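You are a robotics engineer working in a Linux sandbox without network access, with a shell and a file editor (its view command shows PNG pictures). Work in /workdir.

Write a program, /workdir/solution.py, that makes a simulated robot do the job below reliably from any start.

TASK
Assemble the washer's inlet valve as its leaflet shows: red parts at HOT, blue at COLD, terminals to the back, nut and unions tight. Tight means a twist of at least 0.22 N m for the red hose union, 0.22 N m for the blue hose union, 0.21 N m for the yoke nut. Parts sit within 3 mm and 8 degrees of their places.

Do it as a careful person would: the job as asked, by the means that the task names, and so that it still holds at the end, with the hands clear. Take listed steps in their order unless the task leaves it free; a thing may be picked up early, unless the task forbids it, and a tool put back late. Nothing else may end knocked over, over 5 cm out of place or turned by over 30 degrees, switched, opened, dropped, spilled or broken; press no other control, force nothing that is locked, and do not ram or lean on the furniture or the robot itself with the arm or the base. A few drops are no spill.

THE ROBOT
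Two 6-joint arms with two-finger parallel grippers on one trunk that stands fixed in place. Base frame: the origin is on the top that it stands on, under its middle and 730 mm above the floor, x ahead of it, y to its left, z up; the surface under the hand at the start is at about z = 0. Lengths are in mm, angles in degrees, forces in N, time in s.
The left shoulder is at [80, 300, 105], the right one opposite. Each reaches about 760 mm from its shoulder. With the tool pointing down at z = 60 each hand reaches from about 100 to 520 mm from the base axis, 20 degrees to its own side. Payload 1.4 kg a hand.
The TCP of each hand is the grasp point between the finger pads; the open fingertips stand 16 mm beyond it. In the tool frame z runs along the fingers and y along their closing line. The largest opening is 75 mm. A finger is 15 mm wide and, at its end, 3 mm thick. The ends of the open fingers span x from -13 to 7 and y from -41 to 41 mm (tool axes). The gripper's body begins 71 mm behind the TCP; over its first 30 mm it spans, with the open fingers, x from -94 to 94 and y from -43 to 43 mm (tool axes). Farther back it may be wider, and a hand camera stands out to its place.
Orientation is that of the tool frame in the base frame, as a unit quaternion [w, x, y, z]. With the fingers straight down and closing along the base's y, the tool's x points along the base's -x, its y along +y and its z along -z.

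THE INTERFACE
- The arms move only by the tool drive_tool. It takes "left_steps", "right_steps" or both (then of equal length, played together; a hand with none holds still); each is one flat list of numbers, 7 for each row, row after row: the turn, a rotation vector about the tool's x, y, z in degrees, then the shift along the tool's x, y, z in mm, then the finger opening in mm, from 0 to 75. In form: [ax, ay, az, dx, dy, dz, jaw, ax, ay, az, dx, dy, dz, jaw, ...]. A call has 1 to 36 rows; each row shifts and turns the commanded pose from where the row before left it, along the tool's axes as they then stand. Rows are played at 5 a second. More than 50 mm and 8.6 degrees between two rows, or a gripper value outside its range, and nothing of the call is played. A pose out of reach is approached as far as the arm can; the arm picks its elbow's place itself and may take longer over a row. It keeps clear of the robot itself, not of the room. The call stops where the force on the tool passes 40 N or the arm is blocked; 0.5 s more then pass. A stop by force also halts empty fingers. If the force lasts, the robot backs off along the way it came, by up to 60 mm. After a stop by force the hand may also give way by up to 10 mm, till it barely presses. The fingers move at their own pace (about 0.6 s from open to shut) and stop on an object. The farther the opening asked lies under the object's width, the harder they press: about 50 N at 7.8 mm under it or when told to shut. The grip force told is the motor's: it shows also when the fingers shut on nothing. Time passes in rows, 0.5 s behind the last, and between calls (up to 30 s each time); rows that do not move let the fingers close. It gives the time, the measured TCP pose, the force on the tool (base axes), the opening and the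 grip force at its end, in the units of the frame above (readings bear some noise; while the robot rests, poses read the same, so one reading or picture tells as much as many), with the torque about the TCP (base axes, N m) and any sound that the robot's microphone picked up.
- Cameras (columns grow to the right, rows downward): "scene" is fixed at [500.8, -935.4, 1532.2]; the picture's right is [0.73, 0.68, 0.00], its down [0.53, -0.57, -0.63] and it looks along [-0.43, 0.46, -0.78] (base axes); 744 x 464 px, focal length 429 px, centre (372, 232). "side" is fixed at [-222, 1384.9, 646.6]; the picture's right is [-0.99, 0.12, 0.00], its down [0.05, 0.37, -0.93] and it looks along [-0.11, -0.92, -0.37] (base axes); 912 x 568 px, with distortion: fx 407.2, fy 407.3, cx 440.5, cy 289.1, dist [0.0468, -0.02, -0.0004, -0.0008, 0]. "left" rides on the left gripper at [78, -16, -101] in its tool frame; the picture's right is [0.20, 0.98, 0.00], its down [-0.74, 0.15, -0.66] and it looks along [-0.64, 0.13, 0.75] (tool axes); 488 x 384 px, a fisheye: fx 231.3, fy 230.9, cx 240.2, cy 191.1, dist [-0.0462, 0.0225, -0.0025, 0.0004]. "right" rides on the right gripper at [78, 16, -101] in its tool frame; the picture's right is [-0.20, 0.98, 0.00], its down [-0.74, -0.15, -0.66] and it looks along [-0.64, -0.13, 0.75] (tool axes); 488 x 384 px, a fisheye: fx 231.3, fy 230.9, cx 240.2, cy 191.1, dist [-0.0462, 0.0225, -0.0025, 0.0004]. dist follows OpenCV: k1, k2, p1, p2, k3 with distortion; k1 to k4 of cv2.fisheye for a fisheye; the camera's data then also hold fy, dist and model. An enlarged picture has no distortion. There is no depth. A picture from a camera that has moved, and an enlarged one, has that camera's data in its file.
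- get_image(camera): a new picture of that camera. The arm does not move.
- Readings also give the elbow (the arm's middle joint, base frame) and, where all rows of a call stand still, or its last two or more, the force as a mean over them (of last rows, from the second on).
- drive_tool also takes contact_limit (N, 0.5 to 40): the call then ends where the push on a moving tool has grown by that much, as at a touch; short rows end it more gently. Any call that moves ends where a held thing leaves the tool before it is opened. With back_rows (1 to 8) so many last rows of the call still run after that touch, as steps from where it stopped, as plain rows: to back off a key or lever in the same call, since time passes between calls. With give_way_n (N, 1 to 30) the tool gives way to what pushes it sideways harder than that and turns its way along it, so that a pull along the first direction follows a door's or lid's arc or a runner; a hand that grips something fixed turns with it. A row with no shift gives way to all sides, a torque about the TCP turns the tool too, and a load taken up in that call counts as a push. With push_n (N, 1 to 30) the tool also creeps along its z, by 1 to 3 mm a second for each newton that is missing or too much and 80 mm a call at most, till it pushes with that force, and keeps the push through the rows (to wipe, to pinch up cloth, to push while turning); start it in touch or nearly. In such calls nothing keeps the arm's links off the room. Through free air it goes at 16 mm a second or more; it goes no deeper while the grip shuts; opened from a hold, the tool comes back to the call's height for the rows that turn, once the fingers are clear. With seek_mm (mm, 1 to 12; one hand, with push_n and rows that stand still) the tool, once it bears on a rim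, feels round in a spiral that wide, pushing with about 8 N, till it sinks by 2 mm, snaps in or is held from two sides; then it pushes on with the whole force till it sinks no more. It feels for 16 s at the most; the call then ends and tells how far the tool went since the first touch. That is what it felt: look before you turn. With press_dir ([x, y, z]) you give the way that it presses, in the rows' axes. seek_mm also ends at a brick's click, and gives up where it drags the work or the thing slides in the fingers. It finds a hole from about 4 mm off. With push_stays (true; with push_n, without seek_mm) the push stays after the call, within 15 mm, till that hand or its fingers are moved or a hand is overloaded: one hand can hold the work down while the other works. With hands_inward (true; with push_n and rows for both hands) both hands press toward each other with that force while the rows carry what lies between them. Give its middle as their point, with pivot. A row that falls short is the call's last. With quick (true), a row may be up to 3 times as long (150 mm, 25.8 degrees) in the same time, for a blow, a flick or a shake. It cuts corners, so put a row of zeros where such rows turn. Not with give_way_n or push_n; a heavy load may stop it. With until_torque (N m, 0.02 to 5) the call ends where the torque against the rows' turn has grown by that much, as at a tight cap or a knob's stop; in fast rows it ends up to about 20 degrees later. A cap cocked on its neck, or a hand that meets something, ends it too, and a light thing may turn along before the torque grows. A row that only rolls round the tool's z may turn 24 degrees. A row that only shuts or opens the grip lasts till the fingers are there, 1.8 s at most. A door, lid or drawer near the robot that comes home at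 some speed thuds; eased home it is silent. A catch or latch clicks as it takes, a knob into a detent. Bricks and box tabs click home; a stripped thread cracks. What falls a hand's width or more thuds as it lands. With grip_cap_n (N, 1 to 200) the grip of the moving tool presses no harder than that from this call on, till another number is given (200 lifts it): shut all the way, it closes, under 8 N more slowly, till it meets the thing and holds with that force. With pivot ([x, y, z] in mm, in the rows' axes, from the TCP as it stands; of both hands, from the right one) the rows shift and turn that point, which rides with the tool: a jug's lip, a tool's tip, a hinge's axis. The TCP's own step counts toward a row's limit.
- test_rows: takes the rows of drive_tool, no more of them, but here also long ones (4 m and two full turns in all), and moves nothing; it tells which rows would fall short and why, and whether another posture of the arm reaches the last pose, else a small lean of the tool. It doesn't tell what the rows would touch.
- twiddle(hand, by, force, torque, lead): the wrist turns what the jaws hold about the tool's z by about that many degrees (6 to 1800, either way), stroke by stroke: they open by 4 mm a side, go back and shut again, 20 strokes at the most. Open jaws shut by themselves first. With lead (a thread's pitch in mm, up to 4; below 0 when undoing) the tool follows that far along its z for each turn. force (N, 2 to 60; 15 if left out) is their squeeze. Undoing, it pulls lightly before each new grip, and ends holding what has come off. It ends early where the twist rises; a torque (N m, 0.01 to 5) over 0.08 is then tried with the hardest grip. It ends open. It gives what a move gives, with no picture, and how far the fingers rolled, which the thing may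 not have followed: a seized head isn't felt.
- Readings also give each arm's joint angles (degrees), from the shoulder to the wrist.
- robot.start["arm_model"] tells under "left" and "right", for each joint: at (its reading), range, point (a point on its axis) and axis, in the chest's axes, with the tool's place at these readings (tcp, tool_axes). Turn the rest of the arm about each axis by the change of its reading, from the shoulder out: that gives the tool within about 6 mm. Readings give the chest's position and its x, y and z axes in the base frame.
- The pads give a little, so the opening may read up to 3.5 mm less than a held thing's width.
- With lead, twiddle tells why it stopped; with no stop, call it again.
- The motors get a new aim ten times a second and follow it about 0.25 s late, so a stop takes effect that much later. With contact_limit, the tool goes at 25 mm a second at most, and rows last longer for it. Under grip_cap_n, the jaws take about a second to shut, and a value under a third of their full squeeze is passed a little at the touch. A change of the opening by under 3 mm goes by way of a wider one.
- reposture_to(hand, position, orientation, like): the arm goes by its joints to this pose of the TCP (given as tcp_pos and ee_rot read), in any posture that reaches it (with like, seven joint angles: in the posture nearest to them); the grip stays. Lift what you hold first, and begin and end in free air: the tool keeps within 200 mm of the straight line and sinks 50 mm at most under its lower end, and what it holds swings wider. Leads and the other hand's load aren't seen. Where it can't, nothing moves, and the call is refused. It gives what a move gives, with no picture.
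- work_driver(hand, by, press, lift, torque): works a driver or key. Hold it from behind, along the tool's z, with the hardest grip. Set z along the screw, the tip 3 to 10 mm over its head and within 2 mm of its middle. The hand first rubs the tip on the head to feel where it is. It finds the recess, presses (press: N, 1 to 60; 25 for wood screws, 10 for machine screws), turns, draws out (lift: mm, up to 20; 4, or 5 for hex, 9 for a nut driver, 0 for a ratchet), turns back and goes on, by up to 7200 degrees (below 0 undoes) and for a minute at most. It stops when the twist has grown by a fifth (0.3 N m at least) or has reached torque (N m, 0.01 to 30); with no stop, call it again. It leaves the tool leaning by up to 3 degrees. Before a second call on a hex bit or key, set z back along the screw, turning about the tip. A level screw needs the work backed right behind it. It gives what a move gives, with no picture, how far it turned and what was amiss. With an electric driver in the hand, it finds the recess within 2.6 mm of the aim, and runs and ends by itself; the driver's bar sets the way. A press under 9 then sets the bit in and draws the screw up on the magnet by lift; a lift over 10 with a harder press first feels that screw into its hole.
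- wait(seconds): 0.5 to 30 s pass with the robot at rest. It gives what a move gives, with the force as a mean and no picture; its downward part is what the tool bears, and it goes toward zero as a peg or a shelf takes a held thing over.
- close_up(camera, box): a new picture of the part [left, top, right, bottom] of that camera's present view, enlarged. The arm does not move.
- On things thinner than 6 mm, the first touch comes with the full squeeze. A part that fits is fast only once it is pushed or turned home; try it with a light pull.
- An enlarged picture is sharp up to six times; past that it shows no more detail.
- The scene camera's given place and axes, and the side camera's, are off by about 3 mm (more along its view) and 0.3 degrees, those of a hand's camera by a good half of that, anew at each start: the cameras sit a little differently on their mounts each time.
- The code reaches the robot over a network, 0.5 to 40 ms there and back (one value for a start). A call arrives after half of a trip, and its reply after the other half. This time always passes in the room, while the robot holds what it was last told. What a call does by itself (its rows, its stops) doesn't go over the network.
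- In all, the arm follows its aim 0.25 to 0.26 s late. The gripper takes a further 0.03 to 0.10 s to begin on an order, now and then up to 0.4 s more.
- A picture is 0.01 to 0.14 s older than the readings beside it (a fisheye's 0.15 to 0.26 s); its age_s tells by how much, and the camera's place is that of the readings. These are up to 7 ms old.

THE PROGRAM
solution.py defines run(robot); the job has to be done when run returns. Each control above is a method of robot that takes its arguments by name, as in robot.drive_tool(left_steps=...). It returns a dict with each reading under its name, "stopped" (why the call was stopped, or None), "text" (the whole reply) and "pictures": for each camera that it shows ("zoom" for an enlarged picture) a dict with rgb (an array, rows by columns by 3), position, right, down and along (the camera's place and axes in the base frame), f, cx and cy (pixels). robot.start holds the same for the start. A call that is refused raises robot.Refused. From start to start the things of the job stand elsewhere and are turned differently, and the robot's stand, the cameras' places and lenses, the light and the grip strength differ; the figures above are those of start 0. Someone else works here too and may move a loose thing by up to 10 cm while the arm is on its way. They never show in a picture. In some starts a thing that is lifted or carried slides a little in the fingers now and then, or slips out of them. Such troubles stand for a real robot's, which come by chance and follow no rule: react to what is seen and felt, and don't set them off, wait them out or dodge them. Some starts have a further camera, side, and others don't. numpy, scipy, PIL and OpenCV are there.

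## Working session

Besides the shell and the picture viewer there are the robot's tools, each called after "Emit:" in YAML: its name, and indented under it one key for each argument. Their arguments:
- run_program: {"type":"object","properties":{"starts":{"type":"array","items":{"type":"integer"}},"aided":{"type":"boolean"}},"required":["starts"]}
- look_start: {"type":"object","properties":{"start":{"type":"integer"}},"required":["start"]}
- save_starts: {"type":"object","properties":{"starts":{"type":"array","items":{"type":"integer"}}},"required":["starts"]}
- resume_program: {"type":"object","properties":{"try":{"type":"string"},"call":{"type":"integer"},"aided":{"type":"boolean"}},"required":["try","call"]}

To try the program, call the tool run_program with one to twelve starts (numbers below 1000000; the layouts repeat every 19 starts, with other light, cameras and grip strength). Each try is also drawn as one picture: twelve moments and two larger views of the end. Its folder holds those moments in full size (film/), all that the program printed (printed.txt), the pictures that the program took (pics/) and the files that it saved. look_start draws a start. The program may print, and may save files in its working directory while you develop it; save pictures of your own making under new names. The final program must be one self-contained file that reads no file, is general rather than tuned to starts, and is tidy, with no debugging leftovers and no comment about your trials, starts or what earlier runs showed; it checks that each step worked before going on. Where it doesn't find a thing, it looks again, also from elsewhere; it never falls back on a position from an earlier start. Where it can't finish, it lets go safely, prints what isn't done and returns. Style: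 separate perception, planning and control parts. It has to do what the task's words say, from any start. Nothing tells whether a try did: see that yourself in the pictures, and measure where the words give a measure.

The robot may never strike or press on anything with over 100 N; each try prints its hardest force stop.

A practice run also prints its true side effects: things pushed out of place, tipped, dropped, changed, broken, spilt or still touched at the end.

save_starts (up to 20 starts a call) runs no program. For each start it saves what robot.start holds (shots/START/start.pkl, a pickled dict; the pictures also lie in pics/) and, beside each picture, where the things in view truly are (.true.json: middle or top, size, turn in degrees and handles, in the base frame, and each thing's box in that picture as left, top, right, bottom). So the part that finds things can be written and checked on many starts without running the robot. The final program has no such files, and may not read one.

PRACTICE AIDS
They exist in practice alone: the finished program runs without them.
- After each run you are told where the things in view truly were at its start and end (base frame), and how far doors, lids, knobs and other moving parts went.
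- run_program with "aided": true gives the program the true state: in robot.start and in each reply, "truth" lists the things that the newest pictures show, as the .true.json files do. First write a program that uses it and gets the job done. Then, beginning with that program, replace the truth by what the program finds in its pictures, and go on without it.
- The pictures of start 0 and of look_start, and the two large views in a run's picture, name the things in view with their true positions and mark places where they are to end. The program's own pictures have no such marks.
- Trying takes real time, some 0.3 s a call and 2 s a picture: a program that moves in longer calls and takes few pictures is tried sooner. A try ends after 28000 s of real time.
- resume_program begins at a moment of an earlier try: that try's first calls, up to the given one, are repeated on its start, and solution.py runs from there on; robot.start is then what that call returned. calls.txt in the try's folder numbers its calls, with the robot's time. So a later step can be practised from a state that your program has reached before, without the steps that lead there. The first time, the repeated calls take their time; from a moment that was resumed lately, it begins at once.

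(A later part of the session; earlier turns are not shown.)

```bash
cd /workdir; cat src/g_calibration* src/h_planning* src/i_transfers*
```

```text
# =============================================================================
# Perception: where the arms truly are, learnt from their sightings of the valve
# =============================================================================

class Calibration:
    """The stand may lean; each arm has joint offsets, joint flex under its weight, and an offset of the tool."""

    USUAL = np.r_[np.zeros(6), 0, 0, 0, 0.5, 1.2, 0, -0.7, 0, 0, 0, 0, 0]
    SPREAD = np.r_[1, 1, 1.5, 2.5, 2.5, 2, 0.01, 0.1, 0.15, 0.5, 0.7, 0.01, 0.7, 0.7, 0.7, 0.3, 0.3, 0.3]

    def __init__(self):
        self.errors = {side: self.USUAL for side in SIDES.values()}
        self.stand, self.valve, self.sightings = np.eye(4), None, []

    def tool(self, side, q):
        """The tool's true pose at these joint readings."""
        errors = self.errors[side]
        return self.stand @ forward(side, q + errors[:6] + errors[6:12] * weight_torques(q)) @ nudged(np.eye(4), errors[12:])

    def readings(self, side, tool):
        """The joint readings at which the tool truly has this pose."""
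        errors = self.errors[side]
        q = joints(side, inverse(self.stand) @ tool @ inverse(nudged(np.eye(4), errors[12:]))) - errors[:6]
        return q - errors[6:12] * weight_torques(q - errors[6:12] * weight_torques(q))

    def learn(self, side, q, fit):
        """Takes in a fit of the valve that was made with the present errors at these joint readings."""
        covariance = 2 * np.linalg.inv(fit.information) + doubt(0.35, 0.12)
        weight = np.linalg.cholesky(np.linalg.inv(covariance)).T
        self.sightings.append((side, q, inverse(self.tool(side, q)) @ fit.pose, weight))
        sides, qs, seen, weights = map(np.array, zip(*self.sightings))

        def adopt(x):
            self.valve = pose([x[0], x[1], VALVE_TOP], turn('z', x[2]))
            self.stand = pose([0, 0, x[3]], rotation(np.r_[x[4:6], 0]))
            self.errors = dict(zip(SIDES.values(), x[6:].reshape(2, -1)))

        def residuals(x):
            adopt(x)
            out = [x[2:6] / [20, 3, 1, 1]]
            for side, errors in self.errors.items():
                mine = sides == side
                out.append((errors - self.USUAL) / self.SPREAD)
                if mine.any():
                    off = difference(self.tool(side, qs[mine]) @ seen[mine], self.valve)
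                    off = (weights[mine] @ off[..., None])[..., 0]
                    out.append((off / (1 + (norm(off)[:, None] / 5) ** 2) ** 0.25).ravel())
            return np.concatenate(out)

        valve = fit.pose if self.valve is None else self.valve
        guess = np.concatenate([valve[:2, 3], [heading(valve[:3, 0]), self.stand[2, 3]],
                                rotation_vector(self.stand[:3, :3])[:2], *self.errors.values()])
        adopt(least_squares(residuals, guess, method='lm', ftol=1e-4, x_scale=1.0).x)


# =============================================================================
# Planning: free space
# =============================================================================

TALLEST_LOOSE = 62.0


class Relief:
    """The height of the highest thing over each square mm of the table, widened step by step."""

    ORIGIN, SIZE = np.array([-150, -750]), np.array([1000, 1500])
    MARGINS = (0, 1, 2, 3, 5, 8, 12, 18)

    def __init__(self, things):
        heights = np.zeros(self.SIZE, np.uint8)
        slices = [apply(T, np.vstack(pair)) for shape, T in things for solid in shape.solids
                  for pair in zip(solid.rings, solid.rings[1:])]
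        for points in sorted(slices, key=lambda points: points[:, 2].max()):
            outline = cv2.convexHull(np.int32(np.round((points[:, :2] - self.ORIGIN)[:, ::-1] * 16)))
            cv2.fillConvexPoly(heights, outline, int(np.clip(np.round(points[:, 2].max()), 0, 255)), shift=4)
        self.levels = {}
        for margin in range(self.MARGINS[-1] + 1):
            if margin in self.MARGINS:
                self.levels[margin] = heights
            heights = cv2.dilate(heights, cv2.getStructuringElement((cv2.MORPH_RECT, cv2.MORPH_CROSS)[margin % 2], (3, 3)))

    def cells(self, points):
        cells = np.clip(np.round(points[..., :2] - self.ORIGIN), 0, self.SIZE - 1).astype(int)
        return cells[..., 0], cells[..., 1]

    def clearance(self, poses, cloud, headroom=np.inf):
        """The widest margin that a cloud keeps at each pose, or -1; downwards, headroom is enough."""
        points = apply(poses, cloud)
        (x, y), z = self.cells(points), points[..., 2]
        result, owner = np.full(len(poses), -1.0), np.indices(z.shape)[0]
        for margin in self.MARGINS[::-1]:
            tight = z < self.levels[margin][x, y] + min(margin, headroom)
            x, y, z, owner = x[tight], y[tight], z[tight], owner[tight]
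            result[(result < 0) & (np.bincount(owner, minlength=len(poses)) == 0)] = margin
        return result


@lru_cache(maxsize=None)
def hand_clouds(side, opening):
    """Points on the fingers, and on the rest of the hand with its camera."""
    tips = fingers(opening)
    near, far = tips.cloud(2.5), tips.cloud(6)
    return (np.vstack([tips.vertices, near[near[:, 2] > 2], far]),
            np.vstack([PALM.vertices, PALM.cloud(12), CAMERAS[side].vertices, CAMERAS[side].cloud(10)]))


def hand_clearance(relief, side, tools, opening, headroom=np.inf):
    tips, body = hand_clouds(side, round(opening))
    return np.minimum(relief.clearance(tools, tips, headroom), 1.5 * relief.clearance(tools, body) - 4)


def between(a, b, count):
    return a + np.linspace(0, 1, count + 1)[1:, None] * (b - a)


def plan_route(arm, goal, relief):
    """Joint readings to pass through on the way to a goal, over all loose parts but no higher than needed; or None."""
    best, least = None, np.inf
    ends = np.array([arm.q, goal])
    tools = arm.tool_at(ends)
    load = np.vstack([fingers(arm.jaw).vertices, arm.load_cloud()])
    lowest = apply(tools, load)[..., 2].min(1)
    for height in (0, *(TALLEST_LOOSE + np.array([8, 25, 45, 70, 100, 140]))):
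        lifts = np.maximum(height - lowest, 0)
        above = np.clip(arm.readings_for(raised(tools, lifts)), JOINT_LIMITS[:, 0] + 2, JOINT_LIMITS[:, 1] - 2)
        stops = [ends[0], *above[lifts > 1], ends[1]]
        path = arm.tool_at(np.vstack([between(a, b, int(np.abs(b - a).max() / 1.5) + 3) for a, b in zip(stops, stops[1:])]))
        room = np.minimum(hand_clearance(relief, arm.side, path, arm.jaw), relief.clearance(path, load))
        under_way = norm(path[:, None, :2, 3] - tools[:, :2, 3]).min(1) > 20
        room[under_way & ((room < 3) | (apply(path, load)[..., 2].min(1) < TALLEST_LOOSE))] = -1
        cost = norm(np.diff(path[:, :3, 3], axis=0)) @ (1 + np.maximum(18 - room[1:], 0) ** 2 / 10)
        if room.min() >= min(room[0], 0) and room[under_way].min(initial=0) >= 0 and cost < least:
            best, least = stops[1:], cost
    return best


def lookouts(arm, point, distances, rolls, leans, cants=(0,)):
    """Tool poses whose camera has a point in the free part of its picture."""
    distance, roll, lean, cant = grid(distances, rolls, leans, cants)
    R = hand_axes(heading(point - arm_base(arm.side)) + roll, lean, cant)
    sight = arm.mount[:3, 3] + np.outer(distance, unit([-0.33, 0.1 * arm.side, 0.94]))
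    return pose(point - rotate(R, sight), R)


def usable(arm, tools, relief, margin=12):
    """Which tool poses are within reach and clear of everything."""
    good = (joint_room(arm.readings_for(tools)) > 3) & (tools[:, 2, 3] > TALLEST_LOOSE + 35)
    if good.any():
        good[good] = hand_clearance(relief, arm.side, tools[good], arm.jaw) >= margin
    return good


def watch_post(arm, valve, relief):
    """A tool pose from which an arm sees the seats from its own side and leaves the valve to the other."""
    distance, bearing, rise, yaw, lean, cant = grid([300, 340, 380, 420], [50, 60], [30, 38], range(-10, 60, 10),
                                                    [0, 15, 30], [-20, 0, 20])
    eyes = apply(valve, distance[:, None] * np.c_[-cos(bearing) * cos(rise), arm.side * sin(bearing) * cos(rise), sin(rise)])
    R = hand_axes(heading(valve[:3, 0]) - arm.side * yaw, lean, cant)
    tools = pose(eyes - rotate(R, arm.mount[:3, 3]), R)
    seats = apply(valve, np.column_stack(grid([-55, 55], [-70, 0, 70], [0, 70])))
    hand = apply(inverse(valve) @ tools, np.vstack([PALM.vertices, fingers(arm.jaw).vertices]))
    apart = (arm.side * hand[..., 1]).min(1)
    good = usable(arm, tools, relief, 18) & arm.sees(tools, seats).all(1) & (apart > 175)
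    cost = distance - 0.5 * np.minimum(apart, 220) + 0.3 * np.abs(cant) - bearing + rise
    return tools[np.argmin(np.where(good, cost, np.inf))] if good.any() else None


def varied(arm, tools, count):
    """So many of the tool poses, as unlike each other in posture as can be, in the order of a short tour."""
    q = arm.readings_for(tools)
    chosen = [np.argmin(norm(q - arm.q))]
    while len(chosen) < min(count, len(q)):
        chosen.append(np.argmax(norm(q[:, None] - q[chosen]).min(1)))
    tour = [chosen.pop(0)]
    while chosen:
        tour.append(chosen.pop(np.argmin(norm(q[chosen] - q[tour[-1]]))))
    return tools[tour]


def search_points(bench, margin):
    """Points on and round the board at which parts may lie within reach."""
    x, y = grid(np.arange(-205 - margin, 126 + margin, 20.0), np.arange(-380 - margin, 381 + margin, 20.0))
    points = apply(bench.board, np.c_[x, y, np.zeros(len(x))])
    relief = Relief(bench.fixtures())
    points[:, 2] = relief.levels[0][relief.cells(points)] + 10.0
    reach = np.min([norm(points - arm_base(side)) for side in SIDES.values()], 0)
    return points[(points[:, 0] > 90) & (points[:, 2] < VALVE_TOP + 15) & (reach > 75) & (reach < 610)]


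def in_plain_view(eyes, points):
    """Which points are near enough to each eye, and seen steeply enough."""
    rays = eyes[..., None, :] - points
    return (norm(rays) < 430) & (angle_between(rays, UP) < 42)


def plan_look(arm, points, worth, relief, blockers):
    """The tool pose from which the camera sees the greatest worth of points, and that worth."""
    bearing, out, height, lean, roll = grid(range(-60, 46, 15), [120, 200, 280, 360, 440], [130, 190, 250],
                                            [-10, 10, 30], [-80, -40, 0, 40, 80])
    bearing = bearing * arm.side
    tools = pose(arm_base(arm.side) + np.c_[out * cos(bearing), out * sin(bearing), height],
                 turn('z', bearing) @ turn('y', -lean) @ turn('z', roll) @ DOWN)
    tools = tools[(np.abs(tools[:, 1, 3]) < 520) & (tools[:, 0, 3] > 130)]
    tools = tools[usable(arm, tools, relief, 18)]
    eyes, q = (tools @ arm.mount)[:, :3, 3], arm.readings_for(tools)
    seen = in_plain_view(eyes, points)
    ease = np.exp(-np.abs(q - arm.q).max(1) / 400)
    rough = np.argsort(-(seen @ worth) * ease)[:150]
    seen = seen[rough] & arm.sees(tools[rough], points)
    best, most = None, 0.0
    for k in np.argsort(-(seen @ worth) * ease[rough])[:12]:
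        i = rough[k]
        view = View.whole(arm.first_picture, tools[i] @ arm.mount, blockers + [(links(arm.side, q[i]), np.eye(4))])
        gain = worth[seen[k]] @ view.shows(points[seen[k]]) * ease[i]
        if gain > most:
            best, most = tools[i], gain
    return best, most


# =============================================================================
# Planning: which arm takes a part how, and where to
# =============================================================================

JAW_PLAY, STROKE_PLAY = 7.0, 18.0
SPINS = np.arange(0, 360, 15)

# grip: the tool's pose in the part's frame; goal: the part's seat if final, else a pose on the board;
# stroke: how far a threaded part can be turned from there in one go.
Transfer = namedtuple('Transfer', 'arm hold grip goal final stroke', defaults=(0,))


def backed_off(tools, distance):
    """Tool poses drawn up along the planes of their finger pads."""
    closing = tools[..., :3, 1]
    return shifted(tools, distance * unit(UP - closing * closing[..., 2:]))


def efforts(arm, kind, tools, relief, lift, play=JAW_PLAY):
    """How awkward it is to hold a part at these tool poses, one row for each grip, and to rise from there."""
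    lean = 180 - tilt(tools)
    good = (lean < 48) & (np.abs(tools[..., 2, 1]) < sin(30))
    room, clearance = np.zeros(good.shape), np.zeros(good.shape)
    room[good] = joint_room(arm.readings_for(np.array([tools[good], backed_off(tools[good], lift)]))).min(0)
    for hold in set(kind.holds):
        chosen = (room > 2) & np.array([other is hold for other in kind.holds])[:, None]
        if chosen.any():
            clearance[chosen] = hand_clearance(relief, arm.side, tools[chosen], hold.width + play, headroom=-0.5)
    with np.errstate(divide='ignore'):
        return 20 / np.maximum(room - 2, 0) + 6 / np.maximum(clearance - 0.5, 0) + (lean / 20) ** 2


def seating(arm, step, seat, relief):
    """For each grip: the least effort at the seat, the part's spin there, and the stroke for a thread."""
    kind, lift = step.kind, step.entry - step.drop + 10
    spins = SPINS if step.twist else SPINS[SPINS % kind.period == 0]
    tools = raised(seat, step.drop) @ spin(spins) @ kind.grips[:, None]
    costs = efforts(arm, kind, tools, relief, lift, STROKE_PLAY if step.twist else JAW_PLAY)
    if not step.twist:
        return costs.min(1), spins[costs.argmin(1)], np.zeros(len(costs))
    strokes = np.array([60, 120, 180])
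    costs = np.hstack([np.max([np.roll(costs, k, 1) for k in range(stroke // 15 + 1)], 0) + 720 / stroke for stroke in strokes])
    best = costs.argmin(1)
    return costs.min(1) - 6, spins[best % len(spins)], strokes[best // len(spins)]


def free_spots(bench, relief, count):
    """Poses on bare board that both arms reach, with the most room around them."""
    x, y = grid(np.arange(-190, 0, 6.0), np.arange(-260, 261, 6.0))
    points = apply(bench.board, np.c_[x, y, np.full(len(x), BOARD_TOP - VALVE_TOP)])
    bare = np.uint8(relief.levels[0] == BOARD_TOP)
    room = cv2.distanceTransform(bare, cv2.DIST_L2, 3)[relief.cells(points)]
    reach = np.max([norm(points - arm_base(side)) for side in SIDES.values()], 0)
    merit, spots = np.minimum(room, 45) - 0.1 * np.maximum(reach - 400, 0), []
    for _ in range(count):
        spots.append(points[np.argmax(merit)])
        merit[norm(points - spots[-1]) < 50] = -np.inf
    return pose(np.array(spots))


def set_downs(kind, grips):
    """For each grip, the most upright pose in which the hand can put a part on a level, and its tilt."""
    lean = arctan(grips[:, 2, 0], -grips[:, 2, 2])
    tipped = np.sign(lean) * np.maximum(np.abs(lean) - 35, 0)
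    poses = pose(R=rotation(grips[:, :3, 1] * -tipped[:, None]))
    return raised(poses, -apply(poses, kind.shape.vertices)[..., 2].min(1)), np.abs(tipped)


def plan_transfer(arms, bench, part, step, relief):
    """The easiest way to a part's seat, or else to a spot on the board from which there is one."""
    kind, seat = part.kind, bench.seat(step)
    alike = SPINS[SPINS % kind.period == 0]
    picks = {arm: efforts(arm, kind, part.pose @ spin(alike) @ kind.grips[:, None], relief, 40) for arm in arms}
    seatings = {arm: seating(arm, step, seat, relief) for arm in arms}
    options = []

    def offer(arm, costs, goals, final):
        costs = costs + picks[arm].min(1)
        i = np.argmin(costs)
        picked = spin(alike[picks[arm][i].argmin()])
        options.append((costs[i], Transfer(arm, kind.holds[i], picked @ kind.grips[i], goals[i] @ inverse(picked),
                                           final, seatings[arm][2][i])))

    for arm in arms:
        offer(arm, seatings[arm][0], seat @ spin(seatings[arm][1]), True)
    if min(cost for cost, _ in options) > 10:
        poses, tipped = set_downs(kind, kind.grips)
        toppling = 4 + (tipped / kind.tipping) ** 2 * 30 + 20 * (tipped > 0.8 * kind.tipping)
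        toppling[tipped > max(tilt(part.pose) - 30, 0)] = np.inf
        for spot in free_spots(bench, relief, 2):
            stands = spot @ spin(SPINS)
            onward = np.min([efforts(arm, kind, stands @ kind.grips[:, None], relief, 40) + seatings[arm][0][:, None]
                             for arm in arms], (0, 1))
            onward = np.tile(onward.reshape(len(alike), -1).min(0), len(alike))
            for arm in arms:
                costs = efforts(arm, kind, stands @ (poses @ kind.grips)[:, None], relief, 20) + onward
                offer(arm, costs.min(1) + toppling, stands[costs.argmin(1)] @ poses, False)
    cost, transfer = min(options, key=lambda option: option[0])
    return transfer if np.isfinite(cost) else None


def plan_set_down(arm, bench, relief):
    """A tool pose that puts the part in the hand on bare board, or None."""
    grip = inverse(arm.load_pose)
    tools = (free_spots(bench, relief, 3)[:, None] @ spin(SPINS) @ set_downs(arm.load.kind, grip[None])[0] @ grip).reshape(-1, 4, 4)
    good = joint_room(arm.readings_for(np.array([tools, raised(tools, 20)]))).min(0) > 2
    good &= hand_clearance(relief, arm.side, tools, arm.opening + JAW_PLAY, headroom=-2) >= 2
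    return tools[np.argmin(np.where(good, norm(arm.readings_for(tools) - arm.q), np.inf))] if good.any() else None


def roomy_opening(arm, tool, width, relief):
    """The widest of some openings round a part that leaves the fingers clear of its neighbours."""
    for play in (28, 20, 13):
        if hand_clearance(relief, arm.side, tool[None], width + play + 6, headroom=-0.5)[0] > 0:
            return width + play
    return width + JAW_PLAY
```

```bash
cd /workdir; cat src/j_arm* src/k_scout* src/l_hands*
```

```text
# =============================================================================
# Control: one arm with its gripper and camera
# =============================================================================

class Trouble(Exception):
    """Something did not come off."""


class Arm:
    """Its tool poses are true ones: read poses set right by the calibration and by a local correction."""

    def __init__(self, robot, name, calibration):
        self.robot, self.name, self.side, self.calibration = robot, name, SIDES[name], calibration
        self.reading, self.jaw, self.correction = robot.start, WIDE_OPEN, np.eye(4)
        self.load, self.load_pose = None, None
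        self.first_picture = robot.start['pictures'][name]
        self.lens = Lens.of(self.first_picture)
        self.mount = camera_mount(self.first_picture, self.read_pose, self.opening)

    def read(self, what):
        return np.asarray(self.reading[f'{self.name}_{what}'], float)

    @property
    def read_pose(self):
        return pose(self.read('tcp_pos'), Rotation.from_quat(np.roll(self.read('ee_rot'), -1)).as_matrix())

    @property
    def q(self):
        return joints(self.side, self.read_pose)

    @property
    def tool(self):
        return self.tool_at(self.q)

    @property
    def opening(self):
        return float(self.read('gripper_width'))

    def twist_about(self, axis):
        """The torque on the tool about an upright axis, in N m."""
        lever = (self.tool - axis)[:3, 3] / 1000
        return (self.read('ft_torque') + np.cross(lever, self.read('contact_force')))[2]

    def tool_at(self, q):
        return self.correction @ self.calibration.tool(self.side, q)

    def readings_for(self, tool):
        return self.calibration.readings(self.side, inverse(self.correction) @ tool)

    def load_cloud(self):
        """Points on the part in the hand, in the tool frame."""
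        return np.zeros((0, 3)) if self.load is None else apply(self.load_pose, self.load.kind.cloud)

    def hand(self):
        return [(fingers(self.opening, margin=0.5), self.tool), (PALM, self.tool)]

    def body(self):
        return self.hand() + [(CAMERAS[self.side], self.tool), (links(self.side, self.q), np.eye(4))]

    def sees(self, tools, points):
        """For each tool pose, which points are well inside the picture and clear of the fingers."""
        view = View.whole(self.first_picture, self.mount, [(fingers(self.jaw, margin=2), np.eye(4)), (PALM, np.eye(4))])
        view.valid = cv2.erode(view.valid, np.ones((25, 25)), borderValue=0)
        return view.shows(apply(inverse(tools), points).reshape(-1, 3)).reshape(len(tools), -1)

    def close_up(self, point, width):
        """An enlarged view that spans about this many mm around a point."""
        camera = self.tool @ self.mount
        local = apply(inverse(camera), point)
        half = np.clip(self.lens.f[0] * np.arctan(width / 2 / norm(local)), 41, 150)
        middle = np.clip(self.lens.project(local), half, np.array(self.first_picture['rgb'].shape[1::-1]) - half)
        reply = self.robot.close_up(camera=self.name, box=[int(v) for v in (*(middle - half), *(middle + half))])
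        return View.enlarged(reply['pictures']['zoom'], camera, self.hand())

    def play(self, path, **options):
        """Plays one row for each set of joint readings in the path. Tells what stopped it, if anything."""
        poses = forward(self.side, np.vstack([self.q, path]))
        steps = inverse(poses[:-1]) @ poses[1:]
        rows = np.c_[rotation_vector(steps[:, :3, :3]), steps[:, :3, 3], np.full(len(steps), self.jaw)].round(4)
        for first in range(0, len(rows), 36):
            steps = {f'{self.name}_steps': rows[first:first + 36].ravel().tolist()}
            self.reading = self.robot.drive_tool(**steps, **options)
            if self.load:
                self.load.pose = self.tool @ self.load_pose
            if self.reading['stopped']:
                return self.reading['stopped']
        return None

    def rows_along(self, way, stride, sweep=8.0):
        """Joint readings along way(shares), no more than stride mm and sweep degrees apart."""
        poses = forward(self.side, way(np.linspace(0, 1, 33)))
        steps = difference(poses[1:], poses[:-1])
        count = int(32 * max(norm(steps[:, :3]).max() / stride, norm(steps[:, 3:]).max() / sweep)) + 1
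        return way(np.linspace(0, 1, count + 1)[1:])

    def travel(self, stops):
        path, here = [], self.q
        for stop in stops:
            path += [*self.rows_along(lambda shares: here + np.outer(shares, stop - here), 45), stop]
            here = stop
        return self.play(path)

    def follow(self, tools_at, stride, sweep=8.0, rest=1, **options):
        """Moves the tool along the poses tools_at(shares), and rests for some rows."""
        path = self.rows_along(lambda shares: self.readings_for(tools_at(shares)), stride, sweep)
        if joint_room(path).min() < min(joint_room(self.q), 0) - 0.5:
            raise Trouble('a move is out of reach')
        return self.play([*path] + [path[-1]] * rest, **options)

    def line(self, goal, stride=20, **options):
        """Moves the tool straight to a pose."""
        start = self.tool
        step = difference(goal, start)
        return self.follow(lambda shares: nudged(start, np.outer(shares, step)), stride, **options)

    def swivel(self, axis, degrees, lift=0.0, **options):
        """Turns the tool about an upright axis; the lift comes early on."""
        start = inverse(axis) @ self.tool
        return self.follow(lambda shares: raised(axis @ spin(degrees * shares) @ start, lift * np.minimum(5 * shares, 1)),
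                           20, **options)

    def settle(self, goal, within, tries=4, **options):
        """Repeats a short move until the readings show the tool close to a pose."""
        for _ in range(tries):
            off = difference(goal, self.tool)
            if norm(off[:3] * [1, 1, 0.6]) < within and norm(off[3:]) < 1.2:
                return
            self.line(goal, **options)

    def pushing(self, force):
        """The options that make a move press straight down."""
        return {'push_n': force, 'press_dir': (-self.tool[2, :3]).tolist()}

    def squeeze(self, force):
        self.jaw = 0.0
        self.play([self.q] * 2, grip_cap_n=force)

    def let_go(self, opening):
        self.jaw, self.load = min(opening, WIDE_OPEN), None
        self.play([self.q], grip_cap_n=200)


class Station:
    """The two arms at the bench, and their moves through free space."""

    PARKED = np.array([25.0, -20, 105, 70, 0, 0])

    def __init__(self, robot):
        self.calibration, self.bench, self.watcher = Calibration(), None, None
        self.arms = [Arm(robot, name, self.calibration) for name in SIDES]

    def other(self, arm):
        return self.arms[arm is self.arms[0]]

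    def relief(self, arm):
        """All that an arm and its load have to keep clear of."""
        shapes = self.bench.shapes(without=arm.load) if self.bench else [(STAND, np.eye(4))]
        return Relief(shapes + self.other(arm).body())

    def go(self, arm, tool):
        if self.watcher is arm:
            self.watcher = None
        stops = plan_route(arm, arm.readings_for(tool), self.relief(arm))
        if stops is None:
            raise Trouble('there is no clear way')
        stopped = arm.travel(stops)
        if stopped:
            raise Trouble(stopped)

    def park(self, arm):
        q = self.PARKED * [arm.side, 1, 1, 1, 1, 1]
        if norm(arm.q - q) > 8:
            self.go(arm, arm.tool_at(q))

    def post(self, arm):
        """Takes an arm to where it watches the other's work at the valve."""
        if self.watcher is not arm:
            arm.jaw, arm.correction = 10.0, np.eye(4)
            tool = watch_post(arm, self.bench.valve, Relief(self.bench.fixtures()))
            if tool is None:
                raise Trouble('there is no place to watch the valve from')
            if norm(difference(tool, arm.tool)) > 10:
                self.go(arm, tool)


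# =============================================================================
# Control: looking for things and at them
# =============================================================================

SURE = 0.3


class Scout:
    """Takes the cameras to where they are needed, and keeps the bench up to date with what they see."""

    def __init__(self, station):
        self.station = station

    @property
    def bench(self):
        return self.station.bench

    def get_bearings(self):
        """Finds the valve with each arm, and learns that arm's errors from views in many postures."""
        station, calibration = self.station, self.station.calibration
        for arm in station.arms:
            fit = self.seek_valve(arm)
            calibration.learn(arm.side, arm.q, fit)
            station.bench = Bench(calibration.valve)
            tools = lookouts(arm, calibration.valve[:3, 3], [200, 240, 290], [-70, -35, 0, 35, 70], [0, 12, 25], [-20, 0, 20])
            for tool in varied(arm, tools[usable(arm, tools, station.relief(arm), 18) & (tools[:, 2, 3] > 135)], 7):
                station.go(arm, tool)
                view = arm.close_up(calibration.valve[:3, 3], 230)
                fit = best_fit(VALVE, calibration.valve, [view], doubt(5, 1.5), (8, 4, 2, 1, 0.6), 12, 0.6)
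                if fit.score > 0.5:
                    calibration.learn(arm.side, arm.q, fit)
            station.bench = Bench(calibration.valve)
            station.park(arm)

    def seek_valve(self, arm):
        middle = self.bench.valve[:3, 3] if self.bench else np.array([380.0, 0.0, VALVE_TOP])
        for x, y in ((0, 0), (0, 80), (0, -80), (-60, 40), (-60, -40), (0, 170), (0, -170), (-120, 100), (-120, -100)):
            point = middle + [x, y, 0]
            tools = lookouts(arm, point, [330, 290], [0], [12, 24])
            for tool in tools[usable(arm, tools, self.station.relief(arm))][:1]:
                self.station.go(arm, tool)
                fit = find_valve(arm.close_up(point, 360))
                if fit:
                    return fit
        raise Trouble('the valve is not to be found')

    def survey(self, points, enough=lambda: False):
        """Looks at all the points that can be seen, or till there is enough."""
        station, worth = self.station, np.ones(len(points))
        for arm in sorted(station.arms, key=lambda arm: -arm.side * points[:, 1].mean()):
            other = station.other(arm)
            own = norm(points - arm_base(arm.side)) < norm(points - arm_base(other.side)) + 30
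            if worth @ own < 1 or enough():
                continue
            station.park(other)
            arm.jaw, arm.correction = 10.0, np.eye(4)
            for _ in range(10):
                tool, gain = plan_look(arm, points[own], worth[own], station.relief(arm), self.high_things(arm))
                if gain < 1.2 or enough():
                    break
                station.go(arm, tool)
                self.look_round(arm, points, worth, own)

    def high_things(self, arm):
        return self.station.other(arm).body() + [(STAND, np.eye(4)), (self.bench.assembly(), self.bench.valve)]

    def look_round(self, arm, points, worth, own):
        """Examines enlarged views of the points that are in sight, and takes the worth off them."""
        blockers = self.high_things(arm) + [(links(arm.side, arm.q), np.eye(4))]
        camera = arm.tool @ arm.mount
        sighted = in_plain_view(camera[:3, 3], points) & arm.sees(arm.tool[None], points)[0]
        wanted = sighted & own & View.whole(arm.first_picture, camera, blockers).shows(points) & (worth > 0)
        while wanted.sum() > 1:
            near = norm(points[wanted, None] - points[wanted]) < 110
            middle = points[wanted][near[near.sum(1).argmax()]].mean(0)
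            view = arm.close_up(middle, 260).behind(blockers)
            self.examine(arm, view)
            seen = sighted & np.all([view.shows(points + [*shift, 0]) for shift in 12 * np.r_[np.eye(2), -np.eye(2)]], 0)
            worth[wanted & (norm(points - middle) < 110)] *= 0.3
            worth[seen] = 0
            wanted &= ~seen & (norm(points - middle) >= 110)

    def examine(self, arm, view):
        """Enters the parts that a view shows and that were not known."""

    def measure(self, arm, part, covariance, reaches=(2, 1, 0.5, 0.3), tries=1):
        """Sets a part's pose right by a close view. Tells whether it was there."""
        view = arm.close_up(part.middle, part.kind.shape.radius * 2.4 + 25).behind(self.bench.shapes(without=part))
        fit = best_fit(part.kind.shape, part.pose, [view], covariance / 4, reaches, tries, 0.6)
        if fit.score > SURE:
            part.pose = fit.pose
        return fit.score > SURE

    def anchored_view(self, arm, part, width):
        """A close view of a part at the valve, after setting the arm right by what it sees of the valve."""
        station, bench = self.station, self.bench
        view = arm.close_up(part.middle, max(width, part.kind.shape.radius * 2.4)).behind(station.other(arm).body())
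        around = view.behind([(part.kind.shape, part.pose)])
        fit = best_fit(bench.assembly(part), bench.valve, [around], doubt(0.75, 0.15), (3, 1.5, 0.8, 0.5), 1, 0)
        if fit.score < SURE:
            wider = best_fit(bench.assembly(part), bench.valve, [around], doubt((5, 5, 1), (0.2, 0.2, 3)), (6, 3, 1.5, 0.8, 0.5), 12, 0.55)
            fit = wider if wider.score > SURE else fit
        off = difference(fit.pose, bench.valve)
        if station.watcher is arm and (norm(off[:2]) > 1.5 or abs(off[5]) > 0.8):
            bench.move_valve(nudged(bench.valve, off * [1, 1, 0, 0, 0, 1]))
        correction = bench.valve @ inverse(fit.pose)
        arm.correction, view.camera = correction @ arm.correction, correction @ view.camera
        return view

    def measure_at_valve(self, worker, part, covariance, tries=1):
        """Sets a part's pose right by a view from each hand. Tells whether it was there."""
        station, watcher = self.station, self.station.other(worker)
        station.post(watcher)
        views = [self.anchored_view(watcher, part, 150), self.anchored_view(worker, part, 110)]
        station.watcher = watcher
        for view in views:
            view.blockers = worker.body() + watcher.body() + [(self.bench.assembly(part), self.bench.valve)]
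        if worker.load is part:
            part.pose = worker.tool @ worker.load_pose
        fit = best_fit(part.kind.shape, part.pose, views, covariance / 4, (2, 1, 0.5, 0.3), tries, 0.55)
        if fit.score > SURE:
            part.pose = fit.pose
            if worker.load is part:
                worker.load_pose = inverse(worker.tool) @ part.pose
        return fit.score > SURE


# =============================================================================
# Control: picking, fitting and screwing
# =============================================================================

INSERT_FORCE = 15.0


class Hands:
    def __init__(self, station, scout):
        self.station, self.scout = station, scout

    @property
    def bench(self):
        return self.station.bench

    def pick(self, part, transfer):
        arm, hold, grip = transfer[:3]
        station, scout = self.station, self.scout
        arm.jaw, arm.correction = WIDE_OPEN, np.eye(4)
        station.go(arm, backed_off(part.pose @ grip, 35))
        if not scout.measure(arm, part, doubt((4, 4, 3), (0.5, 0.5, 3)), (4, 2, 1, 0.5, 0.3), 8):
            raise Trouble('it is not where it was')
        arm.jaw = roomy_opening(arm, part.pose @ grip, hold.width, Relief(self.bench.shapes(without=part)))
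        arm.line(backed_off(part.pose @ grip, 7), stride=12, rest=3)
        if not scout.measure(arm, part, doubt(1, (0.3, 0.3, 2))):
            raise Trouble('it is not where it was')
        arm.line(part.pose @ grip, contact_limit=12)
        arm.settle(part.pose @ grip, 0.8, contact_limit=12)
        arm.squeeze(hold.squeeze)
        slid = difference(inverse(arm.tool) @ part.pose, inverse(grip)) * [1, 0, 1, 0, 1, 0]
        arm.load, arm.load_pose = part, nudged(inverse(grip), slid)
        if arm.line(backed_off(arm.tool, 25)) or not hold.width - 5 < arm.opening < hold.width + 3:
            raise Trouble('the grip failed')
        self.check_load(arm)

    def check_load(self, arm):
        part = arm.load
        if not self.scout.measure(arm, part, doubt((0.4, 0.2, 0.4), (0.5, 1, 0.5), arm.tool), (1, 0.5, 0.3)):
            raise Trouble('it is not in the hand as it should be')
        arm.load_pose = inverse(arm.tool) @ part.pose

    def set_down(self, arm, goal):
        """Puts the part in the hand on the board at about this pose."""
        self.station.go(arm, raised(goal @ inverse(arm.load_pose), 10))
        self.check_load(arm)
        tool = goal @ inverse(arm.load_pose)
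        arm.line(raised(tool, -6), stride=3, contact_limit=7)
        arm.load.pose = upright(goal)
        arm.let_go(arm.opening + 12)
        arm.line(raised(arm.tool, 35))

    def aim(self, arm, seat):
        """The tool pose that puts the part in the hand on a seat, turned no more than it has to be."""
        spun, period = heading((inverse(seat) @ upright(arm.load.pose))[:3, 0]), arm.load.kind.period
        return seat @ spin(spun if period < 90 else spun - wrap(spun, period)) @ inverse(arm.load_pose)

    def insert(self, step, transfer):
        """Brings the part in the hand down onto its seat, or onto its thread."""
        arm, part = transfer.arm, transfer.arm.load
        self.station.go(arm, raised(transfer.goal @ inverse(arm.load_pose), step.entry + 10))
        home = step.drop + 2 if not step.twist else 8.5
        level = step.entry
        for attempt in range(6):
            if not self.scout.measure_at_valve(arm, part, doubt(1.5, 1.5), 4):
                raise Trouble('it is not in the hand as it should be')
            goal = self.aim(arm, self.bench.entrance(step))
            if attempt:
                if difference(arm.tool, goal)[2] < home:
                    return
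                arm.line(raised(goal, level + 9))
            for height in (6, 4, 2.2, 0.8):
                arm.line(raised(goal, level + height))
                if norm(difference(arm.tool, goal)[:2]) < 0.4:
                    break
            arm.line(raised(goal, step.drop or -6), stride=4, contact_limit=min(INSERT_FORCE, transfer.hold.squeeze * 2))
            level = difference(arm.tool, goal)[2]
            if level < home - 0.5:
                return
        raise Trouble('it does not go in')

    def withdraw(self, step, transfer):
        arm = transfer.arm
        arm.let_go(transfer.hold.width + JAW_PLAY + 3)
        arm.line(raised(arm.tool, step.entry - step.drop + 10))

    def screw(self, step, transfer):
        """Turns the part in the hand down its thread, stroke by stroke, until it is tight."""
        arm, part, stroke = transfer.arm, transfer.arm.load, transfer.stroke
        start = heading((inverse(self.bench.seat(step)) @ transfer.goal)[:3, 0])
        height = difference(part.pose, self.bench.seat(step))[2]
        for number in range(int(12 / step.pitch * 360 / stroke)):
            if self.turn_down(arm, step, stroke):
                return
            height -= step.pitch * stroke / 360
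            arm.let_go(transfer.hold.width + STROKE_PLAY)
            seat = self.bench.seat(step)
            arm.swivel(seat, (start - heading((inverse(seat) @ part.pose)[:3, 0])) % 360, lift=6, until_torque=0.3)
            part.pose = raised(seat @ spin(start), height)
            if number % 3 == 0:
                self.scout.measure_at_valve(arm, part, doubt((0.5, 0.5, 1.5), (1, 1, 6)), 4)
                seat = self.bench.seat(step)
                height = difference(part.pose, seat)[2]
            arm.settle(raised(seat @ spin(start), height) @ transfer.grip, 1.0)
            arm.squeeze(transfer.hold.squeeze)
            arm.load, arm.load_pose = part, inverse(transfer.grip)
        raise Trouble('it does not get tight')

    def turn_down(self, arm, step, stroke):
        """One clockwise stroke. Tells whether it made the part tight."""
        seat, start = self.bench.seat(step), arm.tool

        def left():
            return stroke - (20 - difference(arm.tool, start)[5]) % 360 + 20

        while left() > 4:
            arm.swivel(seat, -left(), rest=0, until_torque=0.2, **arm.pushing(4))
            while left() > 4:
                arm.swivel(seat, -2.5, rest=2, **arm.pushing(8))
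                if arm.twist_about(seat) > step.twist * TIGHTNESS:
                    return True
                if arm.twist_about(seat) < 0.13:
                    break
        return False


TIGHTNESS = 2.0
```

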